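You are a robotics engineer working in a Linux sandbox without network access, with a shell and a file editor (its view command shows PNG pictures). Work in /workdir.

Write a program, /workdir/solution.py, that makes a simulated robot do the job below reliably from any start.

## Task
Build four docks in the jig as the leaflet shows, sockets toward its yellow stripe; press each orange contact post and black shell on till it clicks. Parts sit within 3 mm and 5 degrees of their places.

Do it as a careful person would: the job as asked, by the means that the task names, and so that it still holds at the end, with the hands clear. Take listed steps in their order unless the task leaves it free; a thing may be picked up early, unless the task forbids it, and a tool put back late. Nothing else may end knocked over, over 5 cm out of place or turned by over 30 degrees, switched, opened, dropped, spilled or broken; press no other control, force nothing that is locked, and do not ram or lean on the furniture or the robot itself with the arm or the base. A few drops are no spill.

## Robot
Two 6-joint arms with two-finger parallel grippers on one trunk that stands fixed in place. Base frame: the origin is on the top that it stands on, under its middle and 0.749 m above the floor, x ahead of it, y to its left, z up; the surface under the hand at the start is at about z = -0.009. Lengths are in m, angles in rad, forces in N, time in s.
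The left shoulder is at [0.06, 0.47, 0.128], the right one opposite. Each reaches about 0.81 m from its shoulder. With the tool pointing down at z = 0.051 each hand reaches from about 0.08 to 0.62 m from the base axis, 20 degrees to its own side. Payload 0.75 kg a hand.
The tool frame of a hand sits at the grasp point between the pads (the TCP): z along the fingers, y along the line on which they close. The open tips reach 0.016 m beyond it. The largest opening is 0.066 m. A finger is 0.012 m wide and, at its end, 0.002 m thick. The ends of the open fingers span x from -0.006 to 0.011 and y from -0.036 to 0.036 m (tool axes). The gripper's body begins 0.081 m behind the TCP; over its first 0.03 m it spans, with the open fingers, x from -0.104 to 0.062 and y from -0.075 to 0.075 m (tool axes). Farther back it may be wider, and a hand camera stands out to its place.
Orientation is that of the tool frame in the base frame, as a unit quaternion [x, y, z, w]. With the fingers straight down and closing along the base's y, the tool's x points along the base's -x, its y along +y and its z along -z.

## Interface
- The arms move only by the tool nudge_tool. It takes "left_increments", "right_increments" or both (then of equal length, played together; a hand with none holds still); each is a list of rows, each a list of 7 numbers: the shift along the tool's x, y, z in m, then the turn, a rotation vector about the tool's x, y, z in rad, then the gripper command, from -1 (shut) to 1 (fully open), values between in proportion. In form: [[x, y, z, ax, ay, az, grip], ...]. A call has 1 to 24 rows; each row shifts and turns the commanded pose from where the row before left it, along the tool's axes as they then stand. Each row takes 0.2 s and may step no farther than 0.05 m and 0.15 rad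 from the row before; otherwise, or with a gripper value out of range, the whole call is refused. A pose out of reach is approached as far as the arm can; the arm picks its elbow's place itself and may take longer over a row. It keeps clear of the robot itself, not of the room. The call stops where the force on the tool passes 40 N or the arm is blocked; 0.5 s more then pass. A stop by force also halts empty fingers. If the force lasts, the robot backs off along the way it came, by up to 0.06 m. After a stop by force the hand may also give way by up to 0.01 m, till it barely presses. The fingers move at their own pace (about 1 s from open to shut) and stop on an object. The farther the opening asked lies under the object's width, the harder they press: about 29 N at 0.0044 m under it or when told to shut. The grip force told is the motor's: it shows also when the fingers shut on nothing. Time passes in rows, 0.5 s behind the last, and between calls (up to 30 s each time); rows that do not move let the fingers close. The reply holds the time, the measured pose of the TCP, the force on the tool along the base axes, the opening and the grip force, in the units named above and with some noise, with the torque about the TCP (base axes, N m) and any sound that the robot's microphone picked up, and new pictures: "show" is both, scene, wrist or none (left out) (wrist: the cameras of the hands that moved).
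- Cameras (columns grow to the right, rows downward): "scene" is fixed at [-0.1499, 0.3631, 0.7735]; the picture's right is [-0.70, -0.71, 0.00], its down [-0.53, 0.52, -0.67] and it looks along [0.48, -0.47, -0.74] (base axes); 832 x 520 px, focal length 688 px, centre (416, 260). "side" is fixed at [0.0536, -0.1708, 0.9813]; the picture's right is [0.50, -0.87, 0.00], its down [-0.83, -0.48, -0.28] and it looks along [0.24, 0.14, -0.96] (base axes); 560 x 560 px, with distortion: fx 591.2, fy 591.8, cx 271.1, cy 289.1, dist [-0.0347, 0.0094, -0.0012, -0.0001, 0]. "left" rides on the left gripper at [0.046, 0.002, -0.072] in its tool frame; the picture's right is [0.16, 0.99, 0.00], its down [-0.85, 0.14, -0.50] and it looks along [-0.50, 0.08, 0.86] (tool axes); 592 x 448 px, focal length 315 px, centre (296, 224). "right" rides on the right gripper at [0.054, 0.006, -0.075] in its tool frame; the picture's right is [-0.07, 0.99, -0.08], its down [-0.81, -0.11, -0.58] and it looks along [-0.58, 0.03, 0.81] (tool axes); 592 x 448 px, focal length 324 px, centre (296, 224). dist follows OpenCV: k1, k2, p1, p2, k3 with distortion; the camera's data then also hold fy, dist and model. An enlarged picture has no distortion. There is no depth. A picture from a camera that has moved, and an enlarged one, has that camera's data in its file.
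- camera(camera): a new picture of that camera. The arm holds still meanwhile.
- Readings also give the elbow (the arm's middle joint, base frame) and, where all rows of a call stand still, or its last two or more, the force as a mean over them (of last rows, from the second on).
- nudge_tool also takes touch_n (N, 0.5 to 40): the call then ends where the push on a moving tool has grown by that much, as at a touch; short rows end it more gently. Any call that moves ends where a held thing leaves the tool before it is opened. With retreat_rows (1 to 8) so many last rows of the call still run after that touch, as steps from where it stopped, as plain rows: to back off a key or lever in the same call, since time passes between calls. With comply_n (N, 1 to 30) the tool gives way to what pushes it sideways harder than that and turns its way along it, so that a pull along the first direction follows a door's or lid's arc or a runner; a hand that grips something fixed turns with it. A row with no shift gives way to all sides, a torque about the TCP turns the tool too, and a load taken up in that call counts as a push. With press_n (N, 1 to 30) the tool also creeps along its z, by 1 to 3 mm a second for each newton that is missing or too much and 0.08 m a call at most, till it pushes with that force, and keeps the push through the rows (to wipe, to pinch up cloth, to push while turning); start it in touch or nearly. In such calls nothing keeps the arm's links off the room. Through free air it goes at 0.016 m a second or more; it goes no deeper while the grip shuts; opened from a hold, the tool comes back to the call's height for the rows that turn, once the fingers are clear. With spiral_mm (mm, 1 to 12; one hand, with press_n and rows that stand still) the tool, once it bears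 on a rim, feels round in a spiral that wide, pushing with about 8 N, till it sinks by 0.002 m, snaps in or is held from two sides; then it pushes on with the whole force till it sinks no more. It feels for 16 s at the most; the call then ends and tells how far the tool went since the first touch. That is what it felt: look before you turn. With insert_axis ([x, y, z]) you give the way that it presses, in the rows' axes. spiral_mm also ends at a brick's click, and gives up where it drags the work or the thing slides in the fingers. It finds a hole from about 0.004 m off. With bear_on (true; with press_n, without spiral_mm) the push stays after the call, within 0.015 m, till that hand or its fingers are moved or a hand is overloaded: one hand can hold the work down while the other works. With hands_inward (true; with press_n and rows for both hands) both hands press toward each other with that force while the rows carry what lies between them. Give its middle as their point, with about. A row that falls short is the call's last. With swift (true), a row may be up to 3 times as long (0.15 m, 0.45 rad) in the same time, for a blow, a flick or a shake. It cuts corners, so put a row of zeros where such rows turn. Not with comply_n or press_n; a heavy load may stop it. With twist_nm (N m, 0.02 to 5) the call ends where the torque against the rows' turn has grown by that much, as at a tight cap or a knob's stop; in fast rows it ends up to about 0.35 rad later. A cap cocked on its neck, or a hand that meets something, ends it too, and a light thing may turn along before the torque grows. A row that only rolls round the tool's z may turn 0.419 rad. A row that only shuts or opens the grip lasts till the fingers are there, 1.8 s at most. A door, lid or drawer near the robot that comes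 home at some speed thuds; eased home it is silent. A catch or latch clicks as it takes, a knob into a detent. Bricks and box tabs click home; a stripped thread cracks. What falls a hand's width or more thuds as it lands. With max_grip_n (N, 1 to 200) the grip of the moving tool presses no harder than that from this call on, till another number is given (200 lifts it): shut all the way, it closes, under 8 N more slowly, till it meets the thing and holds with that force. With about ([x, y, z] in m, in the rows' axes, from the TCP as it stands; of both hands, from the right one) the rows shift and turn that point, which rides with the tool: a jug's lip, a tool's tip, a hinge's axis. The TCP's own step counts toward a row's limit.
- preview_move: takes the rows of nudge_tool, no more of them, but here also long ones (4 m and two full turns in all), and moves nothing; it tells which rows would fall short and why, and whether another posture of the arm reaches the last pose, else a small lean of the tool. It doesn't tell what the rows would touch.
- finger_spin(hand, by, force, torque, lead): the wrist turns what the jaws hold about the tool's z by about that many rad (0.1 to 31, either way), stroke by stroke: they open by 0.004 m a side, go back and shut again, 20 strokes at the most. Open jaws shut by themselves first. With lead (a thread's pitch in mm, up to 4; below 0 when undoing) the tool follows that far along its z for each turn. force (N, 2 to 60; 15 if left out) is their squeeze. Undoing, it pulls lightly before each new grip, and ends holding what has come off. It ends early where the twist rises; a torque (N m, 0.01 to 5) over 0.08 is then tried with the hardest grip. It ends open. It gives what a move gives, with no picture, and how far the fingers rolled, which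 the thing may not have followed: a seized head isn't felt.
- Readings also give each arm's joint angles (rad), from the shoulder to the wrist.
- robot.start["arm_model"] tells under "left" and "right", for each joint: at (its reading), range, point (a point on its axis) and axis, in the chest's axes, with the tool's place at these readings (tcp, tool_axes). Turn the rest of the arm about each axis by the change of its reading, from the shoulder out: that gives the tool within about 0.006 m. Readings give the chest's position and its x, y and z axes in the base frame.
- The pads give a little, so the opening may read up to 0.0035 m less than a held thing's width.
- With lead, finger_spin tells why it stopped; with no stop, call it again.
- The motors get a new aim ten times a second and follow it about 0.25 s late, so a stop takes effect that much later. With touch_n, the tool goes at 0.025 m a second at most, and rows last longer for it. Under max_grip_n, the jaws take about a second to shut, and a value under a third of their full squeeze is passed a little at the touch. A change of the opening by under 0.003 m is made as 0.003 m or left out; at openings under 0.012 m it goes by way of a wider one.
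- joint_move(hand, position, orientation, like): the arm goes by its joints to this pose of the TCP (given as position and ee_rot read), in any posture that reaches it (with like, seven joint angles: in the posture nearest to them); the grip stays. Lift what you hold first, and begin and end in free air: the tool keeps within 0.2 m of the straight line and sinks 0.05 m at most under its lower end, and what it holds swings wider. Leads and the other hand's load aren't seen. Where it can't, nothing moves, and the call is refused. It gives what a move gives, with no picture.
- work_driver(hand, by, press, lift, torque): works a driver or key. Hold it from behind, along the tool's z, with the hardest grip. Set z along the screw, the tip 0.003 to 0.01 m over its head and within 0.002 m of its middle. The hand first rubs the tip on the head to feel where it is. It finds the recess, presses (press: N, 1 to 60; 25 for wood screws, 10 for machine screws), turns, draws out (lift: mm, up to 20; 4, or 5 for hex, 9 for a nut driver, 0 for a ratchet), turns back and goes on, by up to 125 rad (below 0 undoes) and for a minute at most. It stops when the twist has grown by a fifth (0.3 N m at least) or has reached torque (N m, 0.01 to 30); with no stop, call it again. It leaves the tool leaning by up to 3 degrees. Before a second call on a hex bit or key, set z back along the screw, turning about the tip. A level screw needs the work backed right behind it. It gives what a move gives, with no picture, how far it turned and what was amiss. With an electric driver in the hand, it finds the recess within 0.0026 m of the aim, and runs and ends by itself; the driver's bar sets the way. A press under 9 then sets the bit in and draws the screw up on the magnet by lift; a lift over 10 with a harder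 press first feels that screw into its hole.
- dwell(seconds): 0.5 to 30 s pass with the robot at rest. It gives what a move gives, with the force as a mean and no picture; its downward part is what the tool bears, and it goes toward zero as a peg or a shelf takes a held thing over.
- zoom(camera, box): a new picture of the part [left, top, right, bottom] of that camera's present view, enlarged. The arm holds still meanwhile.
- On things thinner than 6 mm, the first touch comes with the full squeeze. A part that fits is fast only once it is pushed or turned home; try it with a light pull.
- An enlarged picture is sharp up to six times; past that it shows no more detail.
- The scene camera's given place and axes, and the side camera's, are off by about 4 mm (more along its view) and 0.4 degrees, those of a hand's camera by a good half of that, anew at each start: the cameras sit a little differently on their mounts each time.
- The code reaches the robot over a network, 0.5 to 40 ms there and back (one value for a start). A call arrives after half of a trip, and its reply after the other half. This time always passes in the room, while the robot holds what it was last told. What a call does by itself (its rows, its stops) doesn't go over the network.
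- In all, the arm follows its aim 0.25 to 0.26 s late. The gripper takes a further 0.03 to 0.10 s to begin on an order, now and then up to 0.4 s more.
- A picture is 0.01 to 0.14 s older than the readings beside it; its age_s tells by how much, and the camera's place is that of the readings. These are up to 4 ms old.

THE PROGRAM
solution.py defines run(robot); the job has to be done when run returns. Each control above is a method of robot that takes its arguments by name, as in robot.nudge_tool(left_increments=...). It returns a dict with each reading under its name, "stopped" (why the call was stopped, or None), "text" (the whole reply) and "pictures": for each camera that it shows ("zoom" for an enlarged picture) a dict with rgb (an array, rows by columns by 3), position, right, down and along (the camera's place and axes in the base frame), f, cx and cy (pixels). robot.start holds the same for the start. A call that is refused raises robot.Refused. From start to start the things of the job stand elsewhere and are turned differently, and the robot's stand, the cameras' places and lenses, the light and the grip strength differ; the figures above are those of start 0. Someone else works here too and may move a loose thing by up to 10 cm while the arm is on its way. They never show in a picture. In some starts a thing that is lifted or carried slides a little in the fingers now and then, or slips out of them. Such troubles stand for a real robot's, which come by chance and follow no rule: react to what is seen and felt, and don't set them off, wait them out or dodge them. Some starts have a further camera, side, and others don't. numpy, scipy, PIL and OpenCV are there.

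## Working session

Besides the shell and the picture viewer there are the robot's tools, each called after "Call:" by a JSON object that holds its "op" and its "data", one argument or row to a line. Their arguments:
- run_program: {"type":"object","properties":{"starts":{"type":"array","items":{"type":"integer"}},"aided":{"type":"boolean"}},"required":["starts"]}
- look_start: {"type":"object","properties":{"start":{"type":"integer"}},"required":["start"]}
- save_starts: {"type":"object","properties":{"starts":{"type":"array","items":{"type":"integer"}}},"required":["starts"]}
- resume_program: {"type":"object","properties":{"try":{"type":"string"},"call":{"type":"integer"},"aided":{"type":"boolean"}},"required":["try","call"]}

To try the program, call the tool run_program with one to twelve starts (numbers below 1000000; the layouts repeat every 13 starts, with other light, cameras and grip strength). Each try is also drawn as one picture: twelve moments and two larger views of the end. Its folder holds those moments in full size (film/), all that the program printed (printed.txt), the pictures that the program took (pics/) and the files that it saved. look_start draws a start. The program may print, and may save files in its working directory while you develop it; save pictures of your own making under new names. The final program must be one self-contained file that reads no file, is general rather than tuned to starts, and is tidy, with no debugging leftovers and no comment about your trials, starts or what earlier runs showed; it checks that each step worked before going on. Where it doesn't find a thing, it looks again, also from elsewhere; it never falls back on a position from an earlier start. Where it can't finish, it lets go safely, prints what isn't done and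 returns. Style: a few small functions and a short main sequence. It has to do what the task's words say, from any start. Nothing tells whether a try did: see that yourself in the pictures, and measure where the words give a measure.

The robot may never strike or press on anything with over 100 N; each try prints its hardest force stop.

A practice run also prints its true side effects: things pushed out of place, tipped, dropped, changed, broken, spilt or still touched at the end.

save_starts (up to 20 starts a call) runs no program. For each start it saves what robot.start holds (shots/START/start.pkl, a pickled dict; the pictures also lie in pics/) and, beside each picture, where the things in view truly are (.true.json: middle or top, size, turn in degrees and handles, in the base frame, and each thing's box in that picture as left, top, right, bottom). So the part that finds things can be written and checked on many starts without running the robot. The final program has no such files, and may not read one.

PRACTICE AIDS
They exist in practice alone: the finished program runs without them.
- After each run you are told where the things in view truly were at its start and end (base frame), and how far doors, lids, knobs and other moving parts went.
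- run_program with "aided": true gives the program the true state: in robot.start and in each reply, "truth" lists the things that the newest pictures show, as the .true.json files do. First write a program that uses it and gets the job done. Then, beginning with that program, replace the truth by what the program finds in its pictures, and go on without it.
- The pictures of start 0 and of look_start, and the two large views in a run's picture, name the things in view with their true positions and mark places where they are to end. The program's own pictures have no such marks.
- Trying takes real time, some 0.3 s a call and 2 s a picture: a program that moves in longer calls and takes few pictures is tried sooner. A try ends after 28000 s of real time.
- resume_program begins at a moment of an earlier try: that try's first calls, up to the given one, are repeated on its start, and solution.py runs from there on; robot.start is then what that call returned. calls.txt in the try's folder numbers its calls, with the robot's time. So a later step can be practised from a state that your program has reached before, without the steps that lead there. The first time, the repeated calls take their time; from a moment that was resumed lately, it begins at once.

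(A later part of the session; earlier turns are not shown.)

View /workdir/runs/030_start209/film.png

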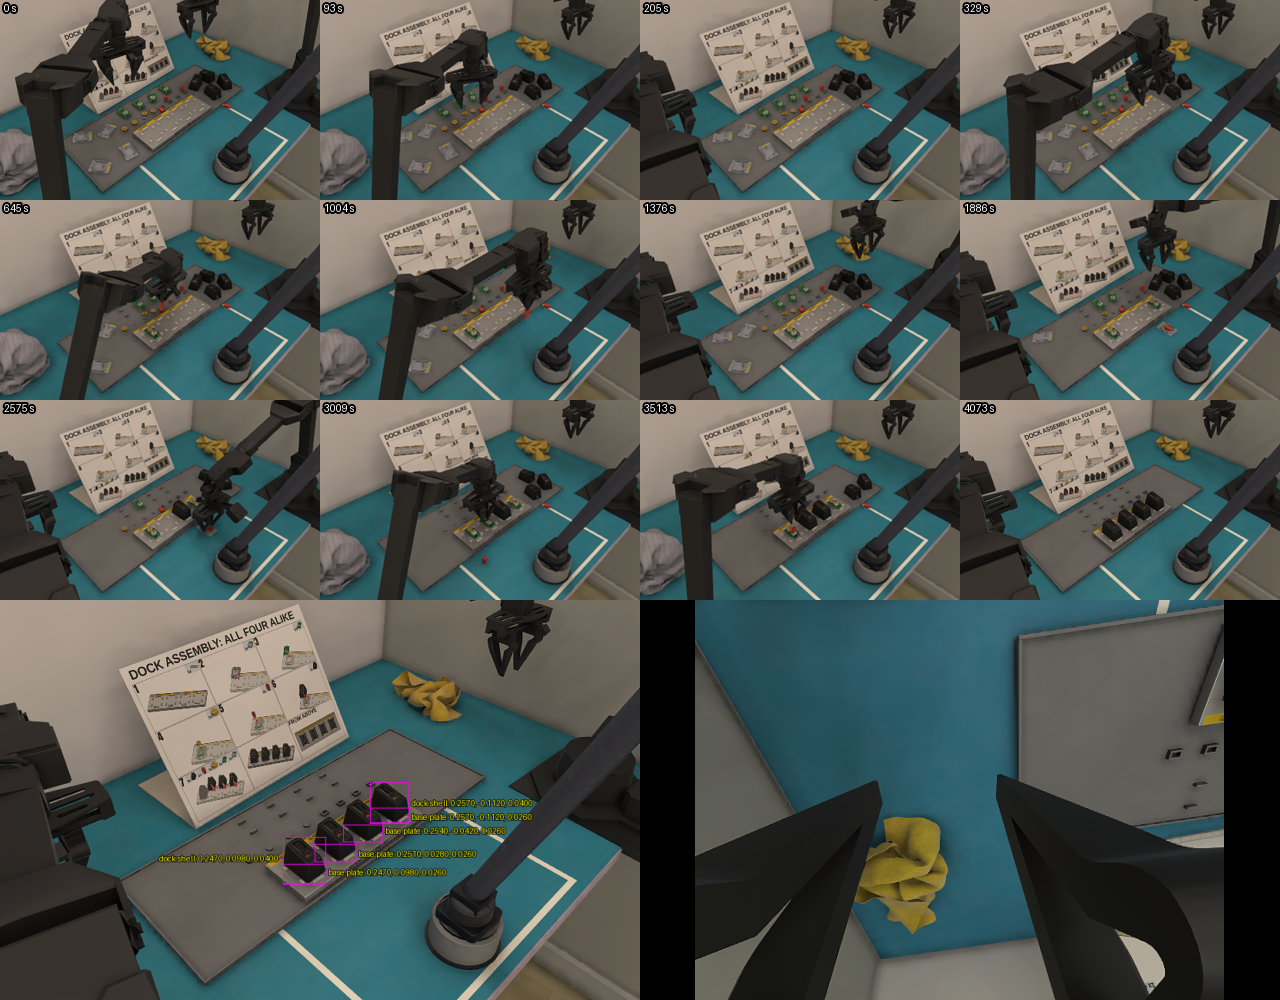

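```bash
cd /workdir; cat src/h_hand.py
```

```text
# ---------------------------------------------------------------- handling

def track(bench, view, part, reach, tilt, yaws=(0,)):
    """Finds a part near where it is thought to lie, and tilted about so much from that; tells whether it is there."""
    guesses = [moved(part.pose, np.r_[0, 0, z, 0, 0, yaw * DEG]) for yaw in yaws for z in (0, -3.5, 3.5)]
    cover = bench.around(part.middle, 130, part)
    found, score = view.find(part.kind.shape, guesses, reach, (5, 5, 5, tilt, tilt, 0.15), cover, 2)
    if score > 0.68:
        part.pose = found
    return score > 0.68


def track_held(bench, view, part, hand):
    """Finds a part in the fingers, where it mostly stays put, or else sinks, rises or swings; tells whether it is there."""
    shape, cover = part.kind.shape, bench.around(part.middle, 130, part)

    def fitted(slide, swing):
        pivot = hand @ turn(y=np.arctan2(hand[2, 0], hand[2, 2])) if slide else hand
        guess = pivot @ turn(y=swing * DEG) @ shift(z=slide) @ inv(pivot) @ part.pose
        found, score = view.fit(shape, guess, 1.2, (0.04, 0.5, 2, 0.005, 0.02, 0.02), cover, pivot)
        return found, score - 0.03 * bool(slide) - 0.05 * bool(swing)

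    def freed(guess):
        found, score = view.fit(shape, guess, 1.2, (2, 2, 3, 0.1, 0.1, 0.1), cover, hand)
        return found, score - 2 / shape.radius   # the smaller the part, the less one picture tells of its distance
    best = fitted(0, 0)
    if best[1] < 0.9:
        slipped = best_of(itertools.starmap(fitted, itertools.product((0, -3, -6, 3), (0, -10, 10, -20, 20))))
        best = best_of([slipped, freed(slipped[0]), freed(best[0])])
    if best[1] < 0.72:
        found, score = view.find(shape, [part.pose, best[0]], 6, (3, 3, 3, 0.1, 0.1, 0.1), cover, 2)
        best = best_of([best, (found, score - 0.07)])
    part.pose = best[0]
    return best[1] > 0.6


def sight_nest(bench, arm, view, nest, cover=()):
    """Corrects the arm, and a picture that it took of a nest, by where the jig shows in it."""
    place = bench.nests[nest]
    cover = [*cover, *bench.around(place[:3, 3], 120)]
    tilt = place @ turn(*between(np.eye(4), arm.trim)[3:5]) @ inv(place)   # as calibrated: a close view tells little of it
    site, score = view.find(bench.jig, [shift(z=z) @ tilt for z in (0, -3, 3)], 6, (5, 5, 5, 0.004, 0.004, 0.02), cover, 2)
    if score < 0.52:
        raise Trouble("the jig is not where it was")
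    arm.trim, view.camera = inv(site) @ arm.trim, inv(site) @ view.camera
    view.cover = [(shape, inv(site) @ place) for shape, place in view.cover]


def refit(bench, view, part, cover=()):
    """Brings the pose of a dock's part up to date, as far as a picture shows it; False if it shows that the part is gone."""
    cover = [*cover, *bench.around(part.middle, 110, part)]
    found, score = view.fit(part.kind.shape, part.pose, 1.5, (1, 1, 0.1, 0.002, 0.002, 0.02), cover)
    if score > 0.6:
        part.pose = moved(part.pose, between(part.pose, found) * (1, 1, 0, 0, 0, 1))
    return score > 0.44


def in_seat(bench, part, nest):
    """Whether a part lies flat in its place in a nest."""
    offs = min((part.corners - Part(part.kind, bench.nests[nest] @ seat).corners for seat in part.kind.seats), key=norm)
    return (norm(offs.mean(0)[:2]) < 2.6 and norm(offs[:, :2], axis=1).max() < 4.5
            and -4 < offs[:, 2].max() < min(2.8, 0.6 * part.kind.lead))


class Hold:
    """A part on its way in a hand."""

    def __init__(self, bench, move):
        self.bench, self.move, self.arm, self.part = bench, move, move.arm, move.part
        self.origin, self.goal, self.held = move.part.pose, move.goal, inv(move.grip.hand)
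        self.drift = np.zeros(2)   # how the part strayed when it was last lowered

    def pick(self):
        """Takes the part, steering by the camera."""
        bench, arm, part, grip = self.bench, self.arm, self.part, self.move.grip
        clear = max(4, apply(self.held, part.kind.shape.corners)[:, 2].max())
        bench.travel(arm, part.pose @ grip.hand @ shift(z=clear + 22))
        arm.grip(self.move.opening)
        for above, slack in ((clear + 4, (0.9, 0.9, 2)), (0, (0.9, 0.9, 0.9))):
            tilt = 0.004 + 0.3 * norm(between(part.pose, flattened(part.pose)))
            if not track(bench, arm.look(part.corners, 12), part, 8, tilt):
                raise Trouble(f"a {part.kind.name} is not where it was")
            arm.go(part.pose @ grip.hand @ shift(z=above + 0.7), pace=4)
            if (inv(part.pose @ grip.hand) @ arm.hand)[2, 3] < above + 6:
                arm.settle(part.pose @ grip.hand @ shift(z=above), (*slack, 0.025, 0.025, 0.025))
        if norm((arm.hand - part.pose @ grip.hand)[:3, 3]) > 3:
            raise Trouble(f"the fingers did not get round a {part.kind.name}")
        self.clasp()
        self.origin, self.held = part.pose, inv(arm.hand) @ part.pose
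        self.held = shift(y=-apply(self.held, grip.hand[:3, 3])[1]) @ self.held
        bench.forget(part)
        arm.lift(arm.hand[2, 3] + 12)
        self.see()

    def clasp(self):
        """Brings the hand to rest, on the part's ledge if it has one, and shuts the fingers, gently at first."""
        arm, grip = self.arm, self.move.grip
        arm.push(0)
        if grip.ledge:
            arm.grip(grip.width + 1.5)
            arm.go(arm.hand @ shift(z=-4), pace=2, learn=False)
            arm.push(0)
        for force in (7, 200):
            arm.grip(0, force)
            if abs(arm.width - grip.width) > 2 + 0.15 * grip.width:
                arm.grip(self.move.opening)
                raise Trouble(f"a {self.part.kind.name} was not gripped")

    def see(self):
        """Measures how the part sits in the fingers; gives the picture, which shows the goal too if that is near."""
        arm, part = self.arm, self.part
        part.pose = arm.hand @ self.held
        goal = self.goal if norm((self.goal - part.pose)[:2, 3]) < 60 else part.pose
        view = arm.look(np.r_[part.corners, apply(goal, part.kind.shape.corners)], 25)
        if not (arm.holding and track_held(self.bench, view, part, arm.hand)):
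            raise Trouble(f"a {part.kind.name} has slipped")
        self.held = inv(arm.hand) @ part.pose
        return view

    def over(self, height):
        """The hand's pose with the part so far above its goal."""
        return shift(z=height) @ self.goal @ inv(self.held)

    def carry(self, height, aside=0.0):
        """Brings the part to so far above and beside its goal."""
        shape, goal = self.part.kind.shape, shift(x=aside) @ self.over(height)
        hanging = max(hand[2, 3] - apply(hand @ self.held, shape.corners)[:, 2].min() for hand in (self.arm.hand, goal))
        self.bench.travel(self.arm, goal, hanging, shape.radius)

    def let_go(self):
        arm = self.arm
        arm.push(0)
        self.part.pose = arm.hand @ self.held
        arm.grip(max(self.move.grip.width, arm.width + 1) + RELEASE)
        self.bench.loose.append(self.part)
        arm.lift(self.part.corners[:, 2].max() + 18)

    def set_down(self):
        """Lowers the part at its goal till it bears on something, and lets it go."""
        arm = self.arm
        self.carry(12)
        with contextlib.suppress(Trouble):
            self.see()
        arm.settle(self.over(8), (2, 2, 2, 0.015, 0.015, 0.04), self.held)
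        for depth in (3, 6, 9):
            arm.go(self.over(-depth), pace=2, learn=False)
            if (arm.hand - self.over(-depth))[2, 3] > 2.5:
                break
        self.let_go()

    def miss(self, nest):
        """Looks at the part and at the dock that it goes on; gives how far it is from its seat."""
        bench, kind, dock = self.bench, self.part.kind, self.bench.docks[nest]
        view = self.see()
        sight_nest(bench, self.arm, view, nest, [(kind.shape, self.part.pose)])
        self.part.pose = self.arm.hand @ self.held
        for other in dock:
            if not refit(bench, view, other, [(kind.shape, self.part.pose)]):
                raise Trouble(f"the {other.kind.name} in nest {nest + 1} has moved")
        play = dock[kind.on].pose @ inv(bench.nests[nest] @ dock[kind.on].kind.seats[0]) if dock else np.eye(4)
        self.goal = shift(*-self.drift) @ play @ self.move.goal
        return between(self.goal, self.part.pose)

    def line_up(self, nest, height, aim):
        """Looks and corrects till the part hangs so far above its seat, to within aim."""
        slack = np.array([aim, aim, 1.2, 0.02, 0.02, 0.012])
        self.arm.go(self.over(height), pace=4)
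        for _ in range(6):
            if (abs(self.miss(nest) - (0, 0, height, 0, 0, 0)) < slack * (1, 1, 1.5, 1.5, 1.5, 1.5)).all():
                break
            self.arm.settle(self.over(height), slack, self.held)

    def press(self, hardest):
        """Bears down harder and harder till the part clicks, the fingers slide, or the force is more than a click needs."""
        arm, height = self.arm, self.arm.hand[2, 3]
        for force in range(6, hardest + 1, 3):
            if not arm.clicked and arm.hand[2, 3] > height - 4 and arm.force < 33:
                arm.push(force)

    def press_on_top(self):
        """Presses a part that stands in its seat home with the shut fingers."""
        arm, shape = self.arm, self.part.kind.shape
        top = pose(self.over(0)[:3, :3], apply(self.goal, shape.pieces[0][-1].mean(0)))
        arm.grip(0)
        arm.go(shift(z=9) @ top, pace=4)
        arm.settle(shift(z=9) @ top, (0.5, 0.5, 2, 0.03, 0.03, 0.03))
        arm.go(shift(z=-3) @ top, pace=2, learn=False)
        self.press(30)
        arm.push(0)
        arm.lift(top[2, 3] + 20)
        if not arm.clicked:
            raise Trouble(f"a {self.part.kind.name} did not click")

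    def seat(self, nest):
        """Brings the part into its seat, presses it home if it is one that clicks, and lets it go."""
        arm, kind = self.arm, self.part.kind
        top = max([kind.lead, *(part.corners[:, 2].max() - self.goal[2, 3] for part in self.bench.docks[nest])])
        covers = kind is self.bench.kinds[-1]
        if covers:   # a last look at what it will hide
            self.carry(top + 20, np.copysign(48, (self.origin - self.goal)[0, 3]))
            self.miss(nest)
        self.carry(top + 10)
        self.miss(nest)
        if covers:
            self.line_up(nest, top - 10, 1.0)
        for _ in range(7):
            self.line_up(nest, kind.lead + 2.2, kind.aim)
            arm.go(self.over(-2), pace=2, learn=False)
            miss = self.miss(nest)
            if miss[2] < min(0.7 * kind.lead - 0.8, 3.2) or arm.clicked:
                break
            self.drift = np.clip(0.5 * miss[:2], -0.6, 0.6)
        else:
            raise Trouble(f"a {kind.name} does not go into its seat")
        if kind.clicks:
            self.press(21)
        self.let_go()
        if kind.clicks and not arm.clicked:
            self.press_on_top()
        self.part.pose = self.goal

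    def carry_out(self, nest):
        """Makes the move. If that fails, what is still held is put back, unless it has clicked home."""
        arm = self.arm
        arm.clicked = False
        try:
            self.pick()
            if in_seat(self.bench, Part(self.part.kind, self.goal), nest):
                self.seat(nest)
            else:
                self.set_down()
        except Trouble:
            if arm.clicked:
                self.part.pose = self.goal
                return arm.withdraw()
            if arm.holding:
                self.goal = self.origin
                with contextlib.suppress(Trouble):
                    self.set_down()
            self.bench.forget(self.part)
            raise


# ---------------------------------------------------------------- the job

def inspect(bench, arm, part, nest):
    """Checks by the camera that a part that was let go is in its seat."""
    view = arm.look(part.corners, 60 - part.kind.shape.radius)
    sight_nest(bench, arm, view, nest)
    if not (track(bench, view, part, 3, 0.03) and in_seat(bench, part, nest)):
        bench.forget(part)
        raise Trouble(f"a {part.kind.name} is not in its seat")


def choose(bench, kind, nest):
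    """Plans the next move, after a close look at the part that it takes and at what lies beside that."""
    for look_closely in (True, False):
        if not bench.stock(kind):
            survey(bench, [kind])
        parts = bench.stock(kind)
        if not parts:
            raise Trouble(f"no {kind.name} was found")
        move = plan(bench, [part for part in parts if bench.floor(part.middle) == 0] or parts, nest)
        if look_closely:
            scan(bench, move.arm, move.part.middle, 200, 35 + kind.shape.radius, (0, 0, 0.6, -0.6)[len(bench.tried) // 2 % 4])
    return move


def add_part(bench, kind, nest):
    """One move toward having a part of this kind in a nest."""
    move = choose(bench, kind, nest)
    bench.tried += [(move.arm, place @ move.grip.hand) for place in (move.part.pose, move.goal)]
    Hold(bench, move).carry_out(nest)
    if in_seat(bench, Part(kind, move.goal), nest):
        if kind.clicks:
            bench.clicks.add((nest, kind))
        else:
            inspect(bench, move.arm, move.part, nest)
        bench.enrol(move.part, nest)


def accept_part(bench, part, nest):
    """Takes a close look at a part that was found in its seat, and leaves it there."""
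    arm = bench.busy or bench.arms[nest // 2]
    bench.face(arm, part.middle, 160)
    inspect(bench, arm, part, nest)
    bench.enrol(part, nest)


def plainest(dock):
    """The part of a dock that shows best from above."""
    return max(dock, key=lambda part: part.kind.breadth)


def recheck(bench, arm, nest):
    """Looks at where a dock is and at which parts it still has."""
    dock, middle = bench.docks[nest], bench.nests[nest][:3, 3]
    view, top = arm.look([middle], 60), plainest(dock)
    sight_nest(bench, arm, view, nest)
    places = [inv(top.pose) @ part.pose for part in dock]
    there = track(bench, view, top, 25, 0.03, sorted(range(-40, 41, 5), key=abs))
    base = bedded(top.pose, top.kind) if in_seat(bench, top, nest) else top.pose
    for part, place in zip(dock, places):
        part.pose = base @ place
    kept = [part for part in dock if part.kind.clicks or refit(bench, view, part)]
    dock[:] = kept if there and kept[:2] == dock[:2] else []


def review(bench, nest):
    """Looks anew at a nest and at what lies near it. A dock that is hidden by its loose shell is taken to be as it was."""
    arm, middle = bench.busy or bench.arms[nest // 2], bench.nests[nest][:3, 3]
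    scan(bench, arm, middle, 215, 90)
    if bench.docks[nest] and not any([part.kind] == bench.lacking(nest) == bench.kinds[-1:] for part in bench.loose_in(nest)):
        for part in bench.loose_in(nest):
            bench.forget(part)
        recheck(bench, arm, nest)
        scan(bench, arm, middle, 215, 90)


def straighten(bench, nest):
    """Puts a dock that has come out of its nest back into it, as one piece."""
    dock, top = bench.docks[nest], plainest(bench.docks[nest])
    places = {part: inv(dock[0].pose) @ part.pose for part in dock}
    outer = top if top.kind.clicks else dock[0]
    grips = [replace(grip, hand=places[outer] @ grip.hand) for grip in outer.kind.grips]
    shape = Shape([apply(places[part], piece) for part in dock for piece in part.kind.shape.pieces])
    whole = Part(replace(dock[0].kind, name="dock", grips=grips, shape=shape), dock[0].pose)
    bench.docks[nest] = []
    bench.loose.append(whole)
    try:
        Hold(bench, plan(bench, [whole], nest)).carry_out(nest)
    finally:
        bench.forget(whole)
        bench.docks[nest] = [Part(part.kind, whole.pose @ place) for part, place in places.items()]


def askew(bench, nest):
    return bool(bench.docks[nest]) and not in_seat(bench, plainest(bench.docks[nest]), nest)


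def advance(bench, nest):
    """The next step for a nest: counts a part that is in it, clears a stray one, adds one, or straightens the dock."""
    wanted = None if askew(bench, nest) else bench.lacking(nest)[0]
    seated = [part for part in bench.loose_in(nest) if part.kind is wanted and in_seat(bench, part, nest)]
    strays = [part for part in bench.loose_in(nest) if part.kind is not wanted]
    if seated and (not wanted.clicks or (nest, wanted) in bench.clicks):
        accept_part(bench, seated[0], nest)
    elif strays:
        Hold(bench, plan_aside(bench, max(strays, key=lambda part: part.middle[2]), nest)).carry_out(nest)
    elif wanted:
        add_part(bench, wanted, nest)
    else:
        straighten(bench, nest)


def look_again(bench, nest):
    """After a setback, looks at the dock, at where the hand was, and for the part that it was after."""
    arm = bench.busy or bench.arms[0]
    place = arm.hand[:3, 3]
    review(bench, nest)
    scan(bench, arm, place, 250, 120)
    survey(bench, bench.lacking(nest)[:1], (0,))


def build_dock(bench, nest):
    """Works on a dock till it is done or there have been too many setbacks; a part that can't be found counts as several."""
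    setbacks = 0
    for _ in range(30):
        if setbacks < 10 and (bench.lacking(nest) or askew(bench, nest)) and not bench.attempt(advance, nest):
            bench.attempt(look_again, nest)
            setbacks += 1 if all(map(bench.stock, bench.lacking(nest)[:1])) else 4


def report(bench):
    """Prints what is done and what isn't."""
    for nest in range(len(NESTS)):
        faults = [f"lacks its {kind.name}" for kind in bench.lacking(nest)] + ["is out of place"] * askew(bench, nest)
        print(f"Dock {nest + 1} {', '.join(faults) or 'is done'}.")


def set_up(robot):
    """The bench, with the arms calibrated and the parts looked for; None if that fails."""
    for _ in range(3):
        try:
            bench = Bench(robot)
            survey(bench, bench.kinds, (0,))
            return bench
        except Trouble as trouble:
            print(f"Setback: {trouble}.")
    return None


def building_order(bench):
    """The leaflet's first nest, then the others from the outside in: the middle ones serve to pass parts between the arms."""
    return [0, *sorted(range(1, len(NESTS)), key=lambda nest: -abs((inv(bench.arms[0].base) @ bench.nests[nest])[1, 3]))]


def run(robot):
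    """Builds the docks one by one, then looks each one over and mends what is amiss."""
    bench = set_up(robot)
    if bench is None:
        print("No dock is built.")
        return
    for nest in building_order(bench):
        build_dock(bench, nest)
    for nest in range(len(NESTS)):
        bench.attempt(review, nest)
        build_dock(bench, nest)
    bench.attempt(Bench.park)
    report(bench)
```

```bash
cd /workdir; cat src/g_plan.py; cat src/b_shapes.py
```

```text
# ---------------------------------------------------------------- planning

SEATING_LEAN, MOST_LEAN = 25 * DEG, 54 * DEG   # how far a hand may lean at a seat, and elsewhere


@dataclass(eq=False)
class Move:
    cost: float
    arm: Arm
    part: Part
    grip: Grip
    goal: np.ndarray
    opening: float   # of the fingers as they come to take it


@functools.cache
def hand_shapes(opening):
    return finger_shape(opening), body_shape(opening)


def gap(one, one_at, other, other_at):
    """About how far apart two shapes are; 30 stands for any more."""
    gaps = [30.0]
    for solid, wires, relative in ((one, other, inv(one_at) @ other_at), (other, one, inv(other_at) @ one_at)):
        points = apply(relative, wires.points)
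        near = ((points > solid.corners.min(0) - 20) & (points < solid.corners.max(0) + 20)).all(1)
        if near.any():
            gaps.append(solid.distance(points[near]).min())
    return min(gaps)


def crowding(bench, part, opening, hand):
    """How near the hand comes to anything but the part, as a cost that is 10 when it touches; a blocked view costs too."""
    fingers, body = hand_shapes(round(opening))
    things = bench.fixtures + bench.around(hand[:3, 3], 90 + 200 * tilt_of(hand), part)
    lowest = min(apply(hand, body.corners), key=lambda corner: corner[2])
    gaps = [gap(fingers, hand, *thing) for thing in things] + [gap(body, hand, *thing) / 3 for thing in things]
    sight = apply(hand, np.r_[[(-49, 0, 88)], circle(8, 0)])
    hidden = sum(shape.hides(apply(inv(at), sight[0]), apply(inv(at), sight[1:]), 0).mean() for shape, at in things)
    return 10 * np.exp(-np.r_[gaps, (lowest[2] - bench.floor(lowest)) / 3] / 1.2).sum() + 30 * hidden ** 2


def roomiest(bench, part, width, hand):
    """The cost of the best opening around this width at a pose of the hand, and that opening."""
    best, shut = (np.inf, width), crowding(bench, part, width + 1, hand)
    for spare, cost in ((14, 0), (9, 0.4), (5, 1.8)):
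        if cost + shut < best[0]:
            opening = min(WIDE, width + spare)
            best = min(best, (cost + max(shut, crowding(bench, part, opening, hand)), opening))
    return best


def strain(bench, arm, hand):
    """How awkward a pose is for an arm, as a cost, which grows each time that it has been used in vain."""
    if not arm.reaches(hand, shift(z=32) @ hand, hand @ shift(z=22)):
        return np.inf
    angles = arm.angles_for(hand)
    used = sum(other is arm and norm(between(earlier, hand) / np.repeat((25, 0.4), 3)) < 1 for other, earlier in bench.tried)
    stretch = 5 * np.exp((0.27 - angles[2]) / 0.4)
    return 3 * tilt_of(hand) + 0.3 * (1 - hand[1, 0]) + stretch + 0.5 * abs(angles[3]) + used ** 2 / 2


class Planner:
    """Finds how a part can be brought to a nest, if need be by setting it down on the way."""

    def __init__(self, bench, part, nest):
        self.bench, self.part, self.nest, self.known = bench, part, nest, {}
        self.set_goals([(bench.nests[nest] @ seat, 0.0) for seat in part.kind.seats], SEATING_LEAN)

    def recall(self, function, *details):
        """The function's value, worked out once for each pose, which is the last of its details."""
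        key = (function, *details[:-1], (details[-1].round(2) + 0.0).tobytes())
            self.known[key] = function(*details)

    def holds(self, at, lean):
        """The ways to hold the part at a pose, with a first part of their cost."""
        ground = apply(at, self.part.kind.shape.corners)[:, 2].min()
        for grip in self.part.kind.grips:
            hand = at @ grip.hand
            if hand[2, 2] > np.cos(lean):
                scrape = ground - apply(hand, outline(5, grip.width / 2 + 6, 0))[:, 2].min()
                for arm in self.bench.arms:
                    cost = grip.cost + np.exp(min(scrape / 0.6, 9)) + self.recall(strain, self.bench, arm, hand)
                    if cost < 30:
                        yield cost, arm, grip

    def set_goals(self, goals, lean):
        """Takes the poses to aim for, each with the cost that is still to come from there."""
        self.ends = {}
        for goal, onward in goals:
            for cost, arm, grip in self.holds(goal, lean):
                self.ends.setdefault((arm, grip), []).append((onward + cost, goal))

    def move_from(self, start, limit):
        """The cheapest move from a pose to any of the goals, or None."""
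        options = [(first + second + norm((goal - start)[:2, 3]) / 300, arm, grip, goal)
                   for first, arm, grip in self.holds(start, MOST_LEAN) for second, goal in self.ends.get((arm, grip), ())]
        best = None
        for cost, arm, grip, goal in sorted(options, key=lambda option: option[0]):
            if cost > limit:
                break
            taking, opening = self.recall(roomiest, self.bench, self.part, grip.width, start @ grip.hand)
            if cost + taking < limit:
                cost += taking + self.recall(crowding, self.bench, self.part, grip.width + RELEASE, goal @ grip.hand)
                if cost < limit:
                    limit, best = cost, Move(cost, arm, self.part, grip, goal, opening)
        return best

    def free_spots(self):
        """Level places with room for the part, the most central first."""
        bench, shape = self.bench, self.part.kind.shape
        room = Shape([[circle(shape.radius - 2, z) for z in (3, 40)]], step=3)
        places = [(x, 0) for nest, x in enumerate(NESTS) if nest != self.nest]
        places += [(side * x, y) for side in (1, -1)
                   for x, y in ((190, 0), (255, 20), (205, 110), (60, -100), (150, -100), (65, 113))]
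        spots = [shift(*place, bench.floor(place)) for place in np.multiply(places, bench.scale)]
        return sorted((spot for spot in spots if all(gap(room, spot, *thing) > 0.5 for thing in bench.fixtures)
                       and all(gap(room, spot, *thing) > 8 for thing in bench.around(spot[:3, 3], 100, self.part))
                       and norm(bench.from_pole(spot[:3, 3])) > 165),
                      key=lambda spot: abs((inv(bench.arms[0].base) @ spot)[1, 3]))

    def stops(self, lie):
        """Poses on free spots in which the part lies so."""
        shape = self.part.kind.shape
        lie = shift(*-np.r_[apply(lie, shape.middle)[:2], apply(lie, shape.corners)[:, 2].min()]) @ lie
        turns = yawed((), 45 if tilt_of(self.part.pose) > 0.7 else 180)
        return [spot @ spun @ lie for spot in self.free_spots()[:6] for spun in turns]

    def add_stop(self, lie):
        """Makes the goals those stops from which the present goals can be reached."""
        self.set_goals([(stop, move.cost + 3) for stop in self.stops(lie) if (move := self.move_from(stop, 25))], MOST_LEAN)


def plan_aside(bench, part, nest):
    """A move that takes a part out of a nest."""
    planner, lies = Planner(bench, part, nest), (np.eye(4), flattened(part.pose))
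    planner.set_goals([(stop, 4 * tilt_of(lie)) for lie in lies for stop in planner.stops(lie)], MOST_LEAN)
    if move := planner.move_from(part.pose, 50):
        return move
    raise Trouble(f"a {part.kind.name} can't be taken out of nest {nest + 1}")


def plan(bench, parts, nest):
    """The next move that brings one of these parts toward a nest."""
    planners, best = [Planner(bench, part, nest) for part in parts], None
    for stops in range(3):
        for planner in planners:
            if stops:
                planner.add_stop(np.eye(4) if stops == 1 else flattened(planner.part.pose))
            best = planner.move_from(planner.part.pose, best.cost if best else 35 + 8 * stops) or best
        if best and best.cost < 10 + 7 * stops:
            break
    if not best:
        raise Trouble(f"no {parts[0].kind.name} can be brought to nest {nest + 1}")
    return best


# ---------------------------------------------------------------- wire models

def outline(half_x, half_y, z, radius=0.0, x=0.0, y=0.0, slope=0.0):
    """The corners of a rectangle with rounded corners, anticlockwise."""
    arc = np.linspace(0, np.pi / 2, 4 if radius else 1)
    signs = [(1, 1), (-1, 1), (-1, -1), (1, -1)]
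    points = np.concatenate([np.c_[x + sx * (half_x - radius) + radius * np.cos(arc + k * np.pi / 2),
                                   y + sy * (half_y - radius) + radius * np.sin(arc + k * np.pi / 2)]
                             for k, (sx, sy) in enumerate(signs)])
    return np.c_[points, z + slope * points[:, 1]]


def circle(radius, z, x=0.0, y=0.0):
    arc = np.linspace(0, 2 * np.pi, 24 if radius > 5 else 16, endpoint=False)
    return np.c_[x + radius * np.cos(arc), y + radius * np.sin(arc), np.full_like(arc, z)]


def box(half_x, half_y, low, high, radius=0.0, x=0.0, y=0.0):
    return [outline(half_x, half_y, z, radius, x, y) for z in (low, high)]


def edges_of(loops):
    """Each edge of a stack of loops: its two ends and the normals of the faces beside it."""
    caps = [unit(np.cross(loop, np.roll(loop, -1, 0)).sum(0)) * np.ones_like(loop) for loop in loops[[0, -1]]]
    onward = np.roll(loops, -1, 1)
    if len(loops) == 1:
        return np.stack([loops[0], onward[0], *caps], 1)
    sides = unit(np.cross(onward[1:] - loops[:-1], loops[1:] - onward[:-1]))
    faces = np.concatenate([[-caps[0]], sides, [caps[1]]])
    level = np.stack([loops, onward, faces[:-1], faces[1:]], 2)
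    upright = np.stack([loops[:-1], loops[1:], np.roll(sides, 1, 1), sides], 2)
    return np.concatenate([level, upright]).reshape(-1, 4, 3)


class Shape:
    """Convex solids (stacks of loops) and marks (single loops), sampled along their edges."""

    def __init__(self, pieces, scale=1.0, step=1.0, creases=True):
        self.pieces = pieces = [np.array(piece) * scale for piece in pieces]
        self.corners = np.concatenate([piece.reshape(-1, 3) for piece in pieces])
        self.middle = (self.corners.min(0) + self.corners.max(0)) / 2
        self.radius = norm(self.corners - self.middle, axis=1).max()
        self.solids = [np.unique(ConvexHull(piece.reshape(-1, 3)).equations.round(5), axis=0)
                       for piece in pieces if len(piece) > 1]
        edges = np.concatenate([edges_of(piece) for piece in pieces])
        length = norm(edges[:, 1] - edges[:, 0], axis=1) / step / scale
        counts = np.maximum(1, length.round().astype(int))
        shares = np.concatenate([(np.arange(count) + 0.5) / count for count in counts])[:, None]
        first, second, *self.faces = np.repeat(edges, counts, 0).transpose(1, 0, 2)
        self.points, self.ways = first + shares * (second - first), unit(second - first)
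        self.weights = np.repeat(length / counts, counts)
        marked = (self.faces[0] == self.faces[1]).all(1)
        self.sharp = marked | (((self.faces[0] * self.faces[1]).sum(1) < 0.6) & creases)
        self.raised = self.points + 1.6 * marked[:, None] * self.faces[0]   # marks may lie a little under the surface

    def hides(self, eye, points, margin):
        """Which of the points the shape, grown by the margin, hides from the eye."""
        hidden = np.zeros(len(points), bool)
        for planes in self.solids:
            near, far = (place @ planes[:, :3].T + planes[:, 3] - margin for place in (eye, points))
            share = near / (near - far + 1e-12)
            enters = np.where(near > 0, np.where(far >= 0, 2, share), 0).max(1)
            hidden |= enters < np.where((near <= 0) & (far > 0), share, 1).min(1)
        return hidden

    def showing(self, eye):
        """The samples that show as edges from the eye."""
        one, other = ((unit(eye - self.points) * face).sum(1) for face in self.faces)
        chosen = np.flatnonzero(((one > 0) != (other > 0)) | (self.sharp & (np.minimum(one, other) > 0.15)))
        return chosen[~self.hides(eye, self.raised[chosen], -0.03)]

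    def distance(self, points):
        """About how far each of the points lies outside the shape."""
        return np.min([(points @ planes[:, :3].T + planes[:, 3]).max(-1) for planes in self.solids], 0)


def finger_shape(width):
    """The fingers in the hand's frame: origin between their tips, z toward the wrist, y across."""
    return Shape([[outline(4.98, 0.84, 0, 0, 0, side * (width / 2 + 0.77)),
                   outline(15.8, 7.63, 39.24, 0, 3.02, side * (width / 2 + 11.33))] for side in (1, -1)], creases=False)


def body_shape(width):
    """The rest of the hand, with its camera, in the same frame."""
    roots = [[outline(half, 9, z, 0, 2, side * (width / 2 + out))
              for half, z, out in ((16, 39, 11), (29, 65, 15), (24, 95, 13))] for side in (1, -1)]
    blocks = [box(21, 76, 95, 120), box(38, 38, 120, 240), box(12, 14, 86, 130, 0, -49), box(50, 30, 117, 175, 0, 67)]
    return Shape(roots + blocks, step=5)


def jig_shape(scale):
    lugs = [box(2.59, 5.01, 0, 2.23, 0, nest + x, y) for nest in NESTS for x in (-23.83, 23.83) for y in (-20.38, 20.38)]
    lugs += [box(11.17, 2.61, 0, 2.23, 0, nest, y) for nest in NESTS for y in (-34.33, 34.33)]
    return Shape([box(145.6, 48.37, -11.6, 0, 0, 0, 1.57), [outline(141.6, 5.22, 0.05, 0, 0, 44.68)], *lugs], scale, 2.0)


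def tray_shape(scale):
    """What stands out from the tray: its rim and the stands on which the parts come."""
    rim = [piece for side in (1, -1) for piece in (box(341, 1.7, TRAY, TRAY + 3.5, 0, 0, 71.4 + side * 126),
                                                   box(1.7, 126, TRAY, TRAY + 3.5, 0, side * 339, 71.4))]
    stands = [piece for k in range(4) for piece in ([circle(6.55, z, 44.3 * k - 151.2, 87) for z in (TRAY, TRAY + 4)],
                                                    box(7.5, 5.6, TRAY, TRAY + 4.7, 0, 42.6 * k + 24.2, 87),
                                                    box(13, 20, TRAY, TRAY + 6, 0, 68.4 * k - 101.4, 153))]
    return Shape(rim + stands, scale, 2.0)


def leaflet_shape(scale):
    """The room behind the tray in which the leaflet leans."""
    return Shape([[outline(300, 100, TABLE, 0, 0, 305), outline(300, 25, 310, 0, 0, 380)]], scale, 30)


def robot_shape(arms):
    """The pole and the arms' feet, in the base frame."""
    pole = [[circle(radius, z) for z in (-20, top)] for radius, top in ((58, 45), (38, 110), (22, 600))]
    feet = [piece for x, y, _ in (arm.chain.points[1] for arm in arms)
            for piece in (box(104, 104, -20, 15, 0, x, y), [circle(88, z, x, y) for z in (0, 90)])]
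    return Shape(pole + feet, step=10)


def plate_shape(scale):
    pegs = [[circle(2.08, 2.5, 0, 10.55), circle(2.08, 16.5, 0, 10.55), circle(0.94, 18.8, 0, 10.55)],
            [circle(1.73, 2.5, 8.6, -22.38), circle(1.73, 9.15, 8.6, -22.38), circle(0.94, 12.05, 8.6, -22.38)]]
    pairs = [piece for side in (1, -1) for piece in (box(0.95, 18.8, 2.5, 8.2, 0, side * 16.96),
                                                     box(11.27, 1.77, 2.5, 4.63, 0, 0, side * 20.05),
                                                     box(2.8, 0.37, 2.5, 6.6, 0, -9.5, side * 28.25))]
    return Shape([box(20.5, 31, 0, 2.5, 4.6), [outline(9.47, 2.57, 2.55, 0, 2.86, 25.68)], *pegs, *pairs], scale)


def board_shape(scale):
    marks = [outline(5.0, 3.08, 9.8, 0, 0, -8.41), circle(2.78, 1.45, 0, 10.52), circle(2.47, 1.45, 8.61, -22.32)]
    marks += [circle(0.97, 1.45, x, y) for x, y in ((11.94, 23.26), (-11.94, 23.26), (-11.94, -23.26), (11.94, -16.03))]
    return Shape([box(14.11, 26, 0, 1.4), box(7.53, 5.64, 1.4, 9.77, 0, 0, -8.41), box(3.61, 2.84, 1.4, 4.08, 0, 0, 24.86),
                  box(2.83, 2.38, 1.4, 2.36, 0, -2.88, -20.31), *[[mark] for mark in marks]], scale, 0.8)


def ring_shape(scale):
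    return Shape([[circle(9.05, 0), circle(9.05, 7.6)], [circle(2.64, 7.65)], [circle(2.64, -0.05)[::-1]]], scale, 0.6)


def post_shape(scale):
    body = [outline(6.6 - bevel, 4.23 - bevel, z, 0.71 - bevel)
            for bevel, z in ((0.5, 7.02), (0, 7.52), (0, 25.31), (0.5, 25.81))]
    pins = [[circle(0.71, z, x) for z in (25.81, 31.74)] for x in (-3.02, 3.02)]
    return Shape([body, box(4.6, 2.66, 0, 7.02), *pins], scale, 0.5)


def shell_shape(scale):
    walls = [outline(20.7, 31.1, 0, 4.25), outline(20.71, 31.11, 3.63, 4.25),
             outline(15.42, 28.35, 34.81, 4.69, slope=0.162), outline(14.59, 27.48, 36.73, 3.78, slope=0.162)]
    marks = [outline(12.97, 25.84, 36.73, 2.15, slope=0.162), outline(5.05, 2.03, 35.35, 0, 0, -8.53, 0.162),
             outline(7.13, 9.64, 35.35, 1.5, 1.9, 12.22, 0.162)]
    return Shape([walls, *[[mark] for mark in marks]], scale)
```

```bash
cd /workdir; cat src/f_bench.py
```

```text
# ---------------------------------------------------------------- the parts

@dataclass(eq=False)
class Grip:
    hand: np.ndarray      # in the part's frame
    width: float
    cost: float
    ledge: bool = False   # whether the part has a ledge just under the fingertips


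@dataclass(eq=False)
class Kind:
    name: str
    shape: Shape
    colour: str     # it is spotted by a patch of this colour,
    patch: tuple    # which has this place on it
    breadth: int    # and about this breadth
    lies: list      # the ways in which it may lie
    grips: list     # the ways in which it may be held
    seats: list     # its poses in a nest, which are all as good
    lead: float     # how far above its seat it begins to engage
    aim: float      # how well it must be lined up by then
    on: int = 0     # the part of the dock that it goes on
    clicks: bool = False


@dataclass(eq=False)
class Part:
    kind: Kind
    pose: np.ndarray

    @property
    def middle(self):
        return apply(self.pose, self.kind.shape.middle)

    @property
    def corners(self):
        return apply(self.pose, self.kind.shape.corners)


def bedded(frame, kind):
    """A part's pose, made level and set at the height of its seat."""
    return shift(*frame[:2, 3], kind.seats[0][2, 3]) @ turn(z=yaw_of(frame))


def yawed(tilt, step, span=360):
    """A tilt, turned about the vertical in steps; all three in degrees."""
    return [turn(z=yaw * DEG) @ turn(*np.multiply(tilt, DEG)) for yaw in range(0, span, step)]


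def kinds_of_parts(scale):
    """The five kinds of parts, in the leaflet's order."""
    def grips(width, y, z, lean, yaws=(90, 270), rolls=(0,), cost=0.0, ledge=False):
        return [Grip(shift(0, y * scale, z * scale + 4 * abs(np.sin(pitch))) @ turn(z=yaw * DEG)
                     @ turn(x=roll * DEG) @ turn(y=pitch), width * scale, cost + 0.4 * abs(roll), ledge)
                for yaw in yaws for roll in rolls for pitch in np.arange(-lean, lean + 1, 8) * DEG]

    def lying(width, spin, closing, cost):
        return [Grip(shift(z=16 * scale) @ turn(z=(spin + face) * DEG) @ turn(x=90 * DEG) @ turn(z=(closing + yaw) * DEG)
                     @ shift(z=-1) @ turn(y=pitch * DEG), width * scale, cost)
                for face in (0, 180) for yaw in (0, 180) for pitch in range(-32, 33, 16)]

    def seats(y, z, step=360):
        return [shift(0, y * scale, z * scale) @ spun for spun in yawed((), step)]

    lying_post = lying(13.2, 0, 90, 0) + lying(8.5, 90, 90, 0) + lying(31, 0, 0, 2) + lying(31, 90, 0, 2)
    toppled_post = yawed([90], 10) + yawed([0, 90], 10)
    toppled_shell = [lie for tilt in ([0, 100], [0, -100], [95], [-95]) for lie in yawed(tilt, 8)]
    return [Kind("plate", plate_shape(scale), "yellow", (2.9, 25.7, 2.5), 5, lies=yawed((), 6),
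                 grips=grips(35.8, 0, 5.9, 24, ledge=True), seats=seats(0, 0), lead=2.4, aim=0.4),
            Kind("board", board_shape(scale), "green", (0, 4, 7), 25, lies=yawed((), 6),
                 grips=grips(15.1, -8.41, 4, 32), seats=seats(0, 5.3), lead=13.6, aim=0.7),
            Kind("ring", ring_shape(scale), "yellow", (0, 0, 5), 15, lies=[turn(), *yawed([90], 15, 180)],
                 grips=grips(18.1, 0, 3, 48, range(0, 360, 30)), seats=seats(10.55, 6.7, 30), lead=12.2, aim=0.6),
            Kind("post", post_shape(scale), "orange", (0, 0, 16), 9, lies=yawed((), 10, 180) + toppled_post,
                 grips=grips(13.2, 0, 14, 48) + grips(8.5, 0, 15, 48, (0, 180), cost=3) + lying_post,
                 seats=seats(-8.41, 7.9, 180), lead=7.2, aim=0.35, on=1, clicks=True),
            Kind("shell", shell_shape(scale), "black", (0, 0, 18), 45, lies=yawed((), 6) + toppled_shell,
                 grips=grips(39, 0, 15, 48, rolls=(0, -10, 10)) + grips(59, 0, 22, 52, (0, 180), cost=3),
                 seats=seats(0, 2.5), lead=7.0, aim=0.4, clicks=True)]


class Bench:
    """What is known of the work place, in the jig's frame."""

    def __init__(self, robot):
        self.arms = [Arm(robot, "left"), Arm(robot, "right")]
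        self.scale = calibrate(self.arms)
        self.jig, self.kinds = jig_shape(self.scale), kinds_of_parts(self.scale)
        self.tray, self.leaflet, self.robot = tray_shape(self.scale), leaflet_shape(self.scale), robot_shape(self.arms)
        self.nests = [shift(x * self.scale) for x in NESTS]
        self.loose, self.docks = [], [[] for _ in NESTS]
        self.clicks = set()   # the nests and kinds of the parts that were heard to click
        self.busy = None      # the arm that is out
        self.tried = []       # the arms and poses used since the last part went in

    @property
    def parts(self):
        return sum(self.docks, self.loose)

    @property
    def fixtures(self):
        return [(self.robot, self.arms[0].base), *((shape, np.eye(4)) for shape in (self.leaflet, self.tray, self.jig))]

    def knows(self, part):
        near = 0.5 * part.kind.shape.radius + 2
        return any(other.kind is part.kind and norm(other.middle - part.middle) < near for other in self.parts)

    def forget(self, part):
        self.loose = [other for other in self.loose if other is not part]

    def enrol(self, part, nest):
        """Counts a part as one of a dock."""
        self.forget(part)
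        self.docks[nest].append(Part(part.kind, bedded(part.pose, part.kind)))
        self.tried = []

    def stock(self, kind):
        return [part for part in self.loose if part.kind is kind]

    def loose_in(self, nest):
        """The loose parts that reach into a nest."""
        return [part for part in self.loose if (abs(part.corners - self.nests[nest][:3, 3])[:, :2] < (23, 33)).all(1).any()]

    def lacking(self, nest):
        return [kind for kind in self.kinds if all(part.kind is not kind for part in self.docks[nest])]

    def from_pole(self, places):
        return places[..., :2] - self.arms[0].base[:2, 3]

    def floor(self, place):
        """The height of the jig, the tray or the table at a place."""
        x, y = np.divide(place[:2], self.scale)
        return self.scale * (0 if abs(x) < 145 and abs(y) < 49 else TRAY if abs(x) < 341 and -56 < y < 199 else TABLE)

    def around(self, place, reach, *but):
        """The shapes and poses of the parts near a place."""
        return [(part.kind.shape, part.pose) for part in self.parts if part not in but and norm(part.middle - place) < reach]

    def skyline(self, way, reach):
        """The height of what stands within reach of each place on a way."""
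        tops = np.full(len(way), 3.0)
        for part in self.parts:
            near = norm(way - part.middle[:2], axis=1) < reach + norm((part.corners - part.middle)[:, :2], axis=1).max()
            tops[near] = np.maximum(tops[near], part.corners[:, 2].max())
        return tops

    def route(self, start, end, radius):
        """Places 5 mm apart on a short way that carries a thing of this radius past tall things rather than over them."""
        def burden(way):
            return (self.skyline(way, 0.6 * radius) + 8).sum() + 1e3 * (norm(self.from_pole(way), axis=1).min() < 160)
        detours = [bends for y in (-75, 75, 125) for bends in ([(end[0], y)], [(start[0], y), (end[0], y)])]
        ways = [np.array([start, *bends, end]) for bends in [[], *detours[:6 if radius else 0]]]
        return min((spaced(way, 5) for way in ways), key=burden)

    def travel(self, arm, goal, hanging=0.0, radius=0.0):
        """Brings a hand and its load to a pose; the other hand makes room, and turns are made away from the pole."""
        if self.busy not in (None, arm):
            self.park()
        self.busy, arm.trim = arm, np.eye(4)
        goal = arm.eased(goal)
        for hand in (arm.hand, goal) * (norm(between(arm.hand, goal)[3:]) > 0.5).item():
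            out = self.from_pole(hand[:3, 3])
            if norm(out) < 180:
                place = hand[:2, 3] + unit(out) * (205 - norm(out))
                self.hop(arm, arm.eased(shift(*place, 60 + hanging) @ turn(z=yaw_of(hand))), hanging, radius)
        self.hop(arm, goal, hanging, radius)

    def face(self, arm, target, distance, yaw=0.0):
        """Brings a hand's camera to bear on a place, with the fingers wide open."""
        arm.opening, arm.trim = WIDE, np.eye(4)
        self.travel(arm, arm.facing(target, distance, yaw))

    def hop(self, arm, goal, hanging, radius):
        """Moves a hand to a pose, just high enough to clear what is in between."""
        start, end, lean = arm.hand[:3, 3], goal[:3, 3], max(tilt_of(arm.hand), tilt_of(goal))
        way = self.route(start[:2], end[:2], radius)
        clear = self.skyline(way, max(radius, 20 + max(arm.width, arm.opening) / 2) + 8 + 170 * lean ** 2) + hanging + 14
        ramps = (clear - 0.7 * abs(lengths(way)[:, None] - lengths(way))).max(1)
        heights = np.maximum(ramps, np.linspace(start[2], end[2], len(way)))
        if heights[0] > start[2] + 3:
            arm.go(arm.eased(shift(z=heights[0] - start[2]) @ arm.hand), pace=12)
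        above = arm.eased(shift(z=heights[-1] - end[2]) @ goal) if heights[-1] > end[2] + 3 else goal
        arm.trace(np.c_[way, heights], above, pace=18)
        if above is not goal:
            arm.go(goal, pace=12)

    def attempt(self, step, *details):
        """Runs a step and tells whether it went well; if not, says why and frees the hand."""
        try:
            step(self, *details)
            return True
        except Trouble as trouble:
            print(f"Setback: {trouble}.")
        with contextlib.suppress(Trouble):
            if self.busy:
                self.busy.withdraw()
        return False

    def park(self):
        """Takes the hand that is out back to its rest."""
        if self.busy:
            self.travel(self.busy, self.busy.base @ self.busy.rest())
            self.busy.jump(self.busy.rest())
            self.busy = None


# ---------------------------------------------------------------- finding the parts

def next_patch(bench, places, mask, eye, kind, tried):
    """The likeliest place in a mask of its colour for one more part of this kind, or None."""
    low, mask = places[0, 0], np.uint8(mask)
    feet = [np.minimum(apply(bench.arms[0].base, piece.reshape(-1, 3)), (1e3, 1e3, 0.6 * eye[2]))
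            for piece in bench.robot.pieces]
    known = [part.corners for part in bench.parts if part.kind.colour == kind.colour and part.kind.breadth >= kind.breadth]
    for corners in (outline(145, 6, 0, y=44.6) * bench.scale, *feet, *known):
        blot(mask, (eye + (corners - eye) * (low[2] - eye[2]) / (corners[:, 2:] - eye[2]) - low)[:, :2], 2)
    _, labels, stats, _ = cv2.connectedComponentsWithStats(mask)
    mask[stats[labels, cv2.CC_STAT_AREA] > 1200 + 8 * kind.breadth ** 2] = 0
    share = cv2.GaussianBlur(cv2.blur(np.float32(mask), (kind.breadth,) * 2), (0, 0), kind.breadth / 5)
    share = np.pad(share[40:-40, 40:-40], 40) * (places[..., 1] < 215 * bench.scale)
    for place in tried:
        cv2.circle(share, np.int32(place - low)[:2].tolist(), max(12, kind.breadth // 2), 0, -1)
    return places[np.unravel_index(share.argmax(), share.shape)] if share.max() > 0.45 else None


def grounded(bench, shape, frame, eye):
    """A pose seen from the eye, laid flat if it nearly is, and brought nearer if it lies under the floor."""
    middle = apply(frame, shape.middle)
    if norm(between(frame, flattened(frame))) * shape.radius < 2:
        frame = pose(flattened(frame)[:3, :3], middle) @ shift(*-shape.middle)
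    corners = apply(frame, shape.corners)
    sunk = np.clip(min(map(bench.floor, corners)) - corners[:, 2].min(), 0, 12)
    return shift(*(eye - middle) * sunk / (eye - middle)[2]) @ frame


def identify(bench, arm, kind, place):
    """The part of this kind whose coloured patch shows at a place, or None."""
    shape, view = kind.shape, arm.look([place], kind.shape.radius + norm(kind.patch - kind.shape.middle) + 10)
    guesses = []
    for lie in kind.lies:
        patch = apply(lie, kind.patch)
        height = bench.floor(place) + patch[2] - apply(lie, shape.corners)[:, 2].min()
        guesses.append(shift(*view.on_level(view.pixels(place), height) - patch) @ lie)
    cover = bench.around(place, 90)
    fits = [view.find(shape, guesses, 0.4 * shape.radius, (10, 10, 6, 0.01, 0.01, 0.2), cover, 6)]
    if 0.35 < fits[0][1] < 0.94:
        starts = [moved(fits[0][0] @ shift(*kind.patch), np.r_[0, 0, 0, 0, 0, yaw * DEG]) for yaw in (0, -8, 8, 180)]
        tilts = [np.r_[0, 0, 0, lean * DEG * spun[:3, 0]] for spun in yawed((), 45) for lean in (12, 25, 40)]
        guesses = [moved(start, tilt) @ inv(shift(*kind.patch))
                   for start in [*starts, guesses[0] @ shift(*kind.patch)] for tilt in [np.zeros(6), *tilts]]
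        fits.append(view.find(shape, guesses, 0.4 * shape.radius, (10, 10, 6, 0.2, 0.2, 0.2), cover, 12))
    evidence = [(score - 0.5) * view.edges(shape, found, ())[3].sum() for found, score in fits]
    found, score = fits[int(evidence[-1] > 1.12 * abs(evidence[0]))]
    sure = score > 0.86 - 0.14 * view.shows(apply(found, shape.corners)).mean()
    return Part(kind, grounded(bench, shape, found, view.camera[:3, 3])) if sure else None


def scan(bench, arm, target, distance, reach, yaw=0.0):
    """Looks anew at the loose parts within reach of a place."""
    target = np.r_[target[:2], TRAY]
    bench.face(arm, target, distance, yaw)
    view, tray = arm.look(), level_grid((-320, 60), (320, 180), TRAY)
    if view.shows(tray).mean() > 0.1:
        arm.grey = np.median(view.colours(tray)[view.shows(tray)], 0)
    bench.loose = [part for part in bench.loose if abs(part.middle - target)[:2].max() > reach - part.kind.shape.radius
                   or not view.shows(part.corners).all()]
    for kind in bench.kinds[::-1]:
        places, tried = level_grid(target - reach - 40, target + reach + 40, TRAY + kind.patch[2]), []
        mask = coloured(view.colours(places) / arm.grey, kind.colour) & view.shows(places)
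        while len(tried) < 8 and (place := next_patch(bench, places, mask, view.camera[:3, 3], kind, tried)) is not None:
            tried.append(place)
            part = identify(bench, arm, kind, place)
            if part and not bench.knows(part):
                bench.loose.append(part)


def survey(bench, kinds, yaws=(0, 50, -50)):
    """Looks over the bench, if need be from several sides, till all parts of these kinds are known."""
    likely = [(80, 110), (255, 115), (255, 10)]
    rest = [(200, -90), (70, -90), (75, 10), (390, 20), (380, 130), (170, 170), (0, 170)]
    for yaw, places, arm in itertools.product(yaws, (likely, rest), bench.arms):
        for x, y in places:
            if all(sum(part.kind is kind for part in bench.parts) >= len(NESTS) for kind in kinds):
                return
            bench.attempt(scan, arm, np.array([-arm.side * x, y]) * bench.scale, 290, 135, arm.side * yaw * DEG)
```

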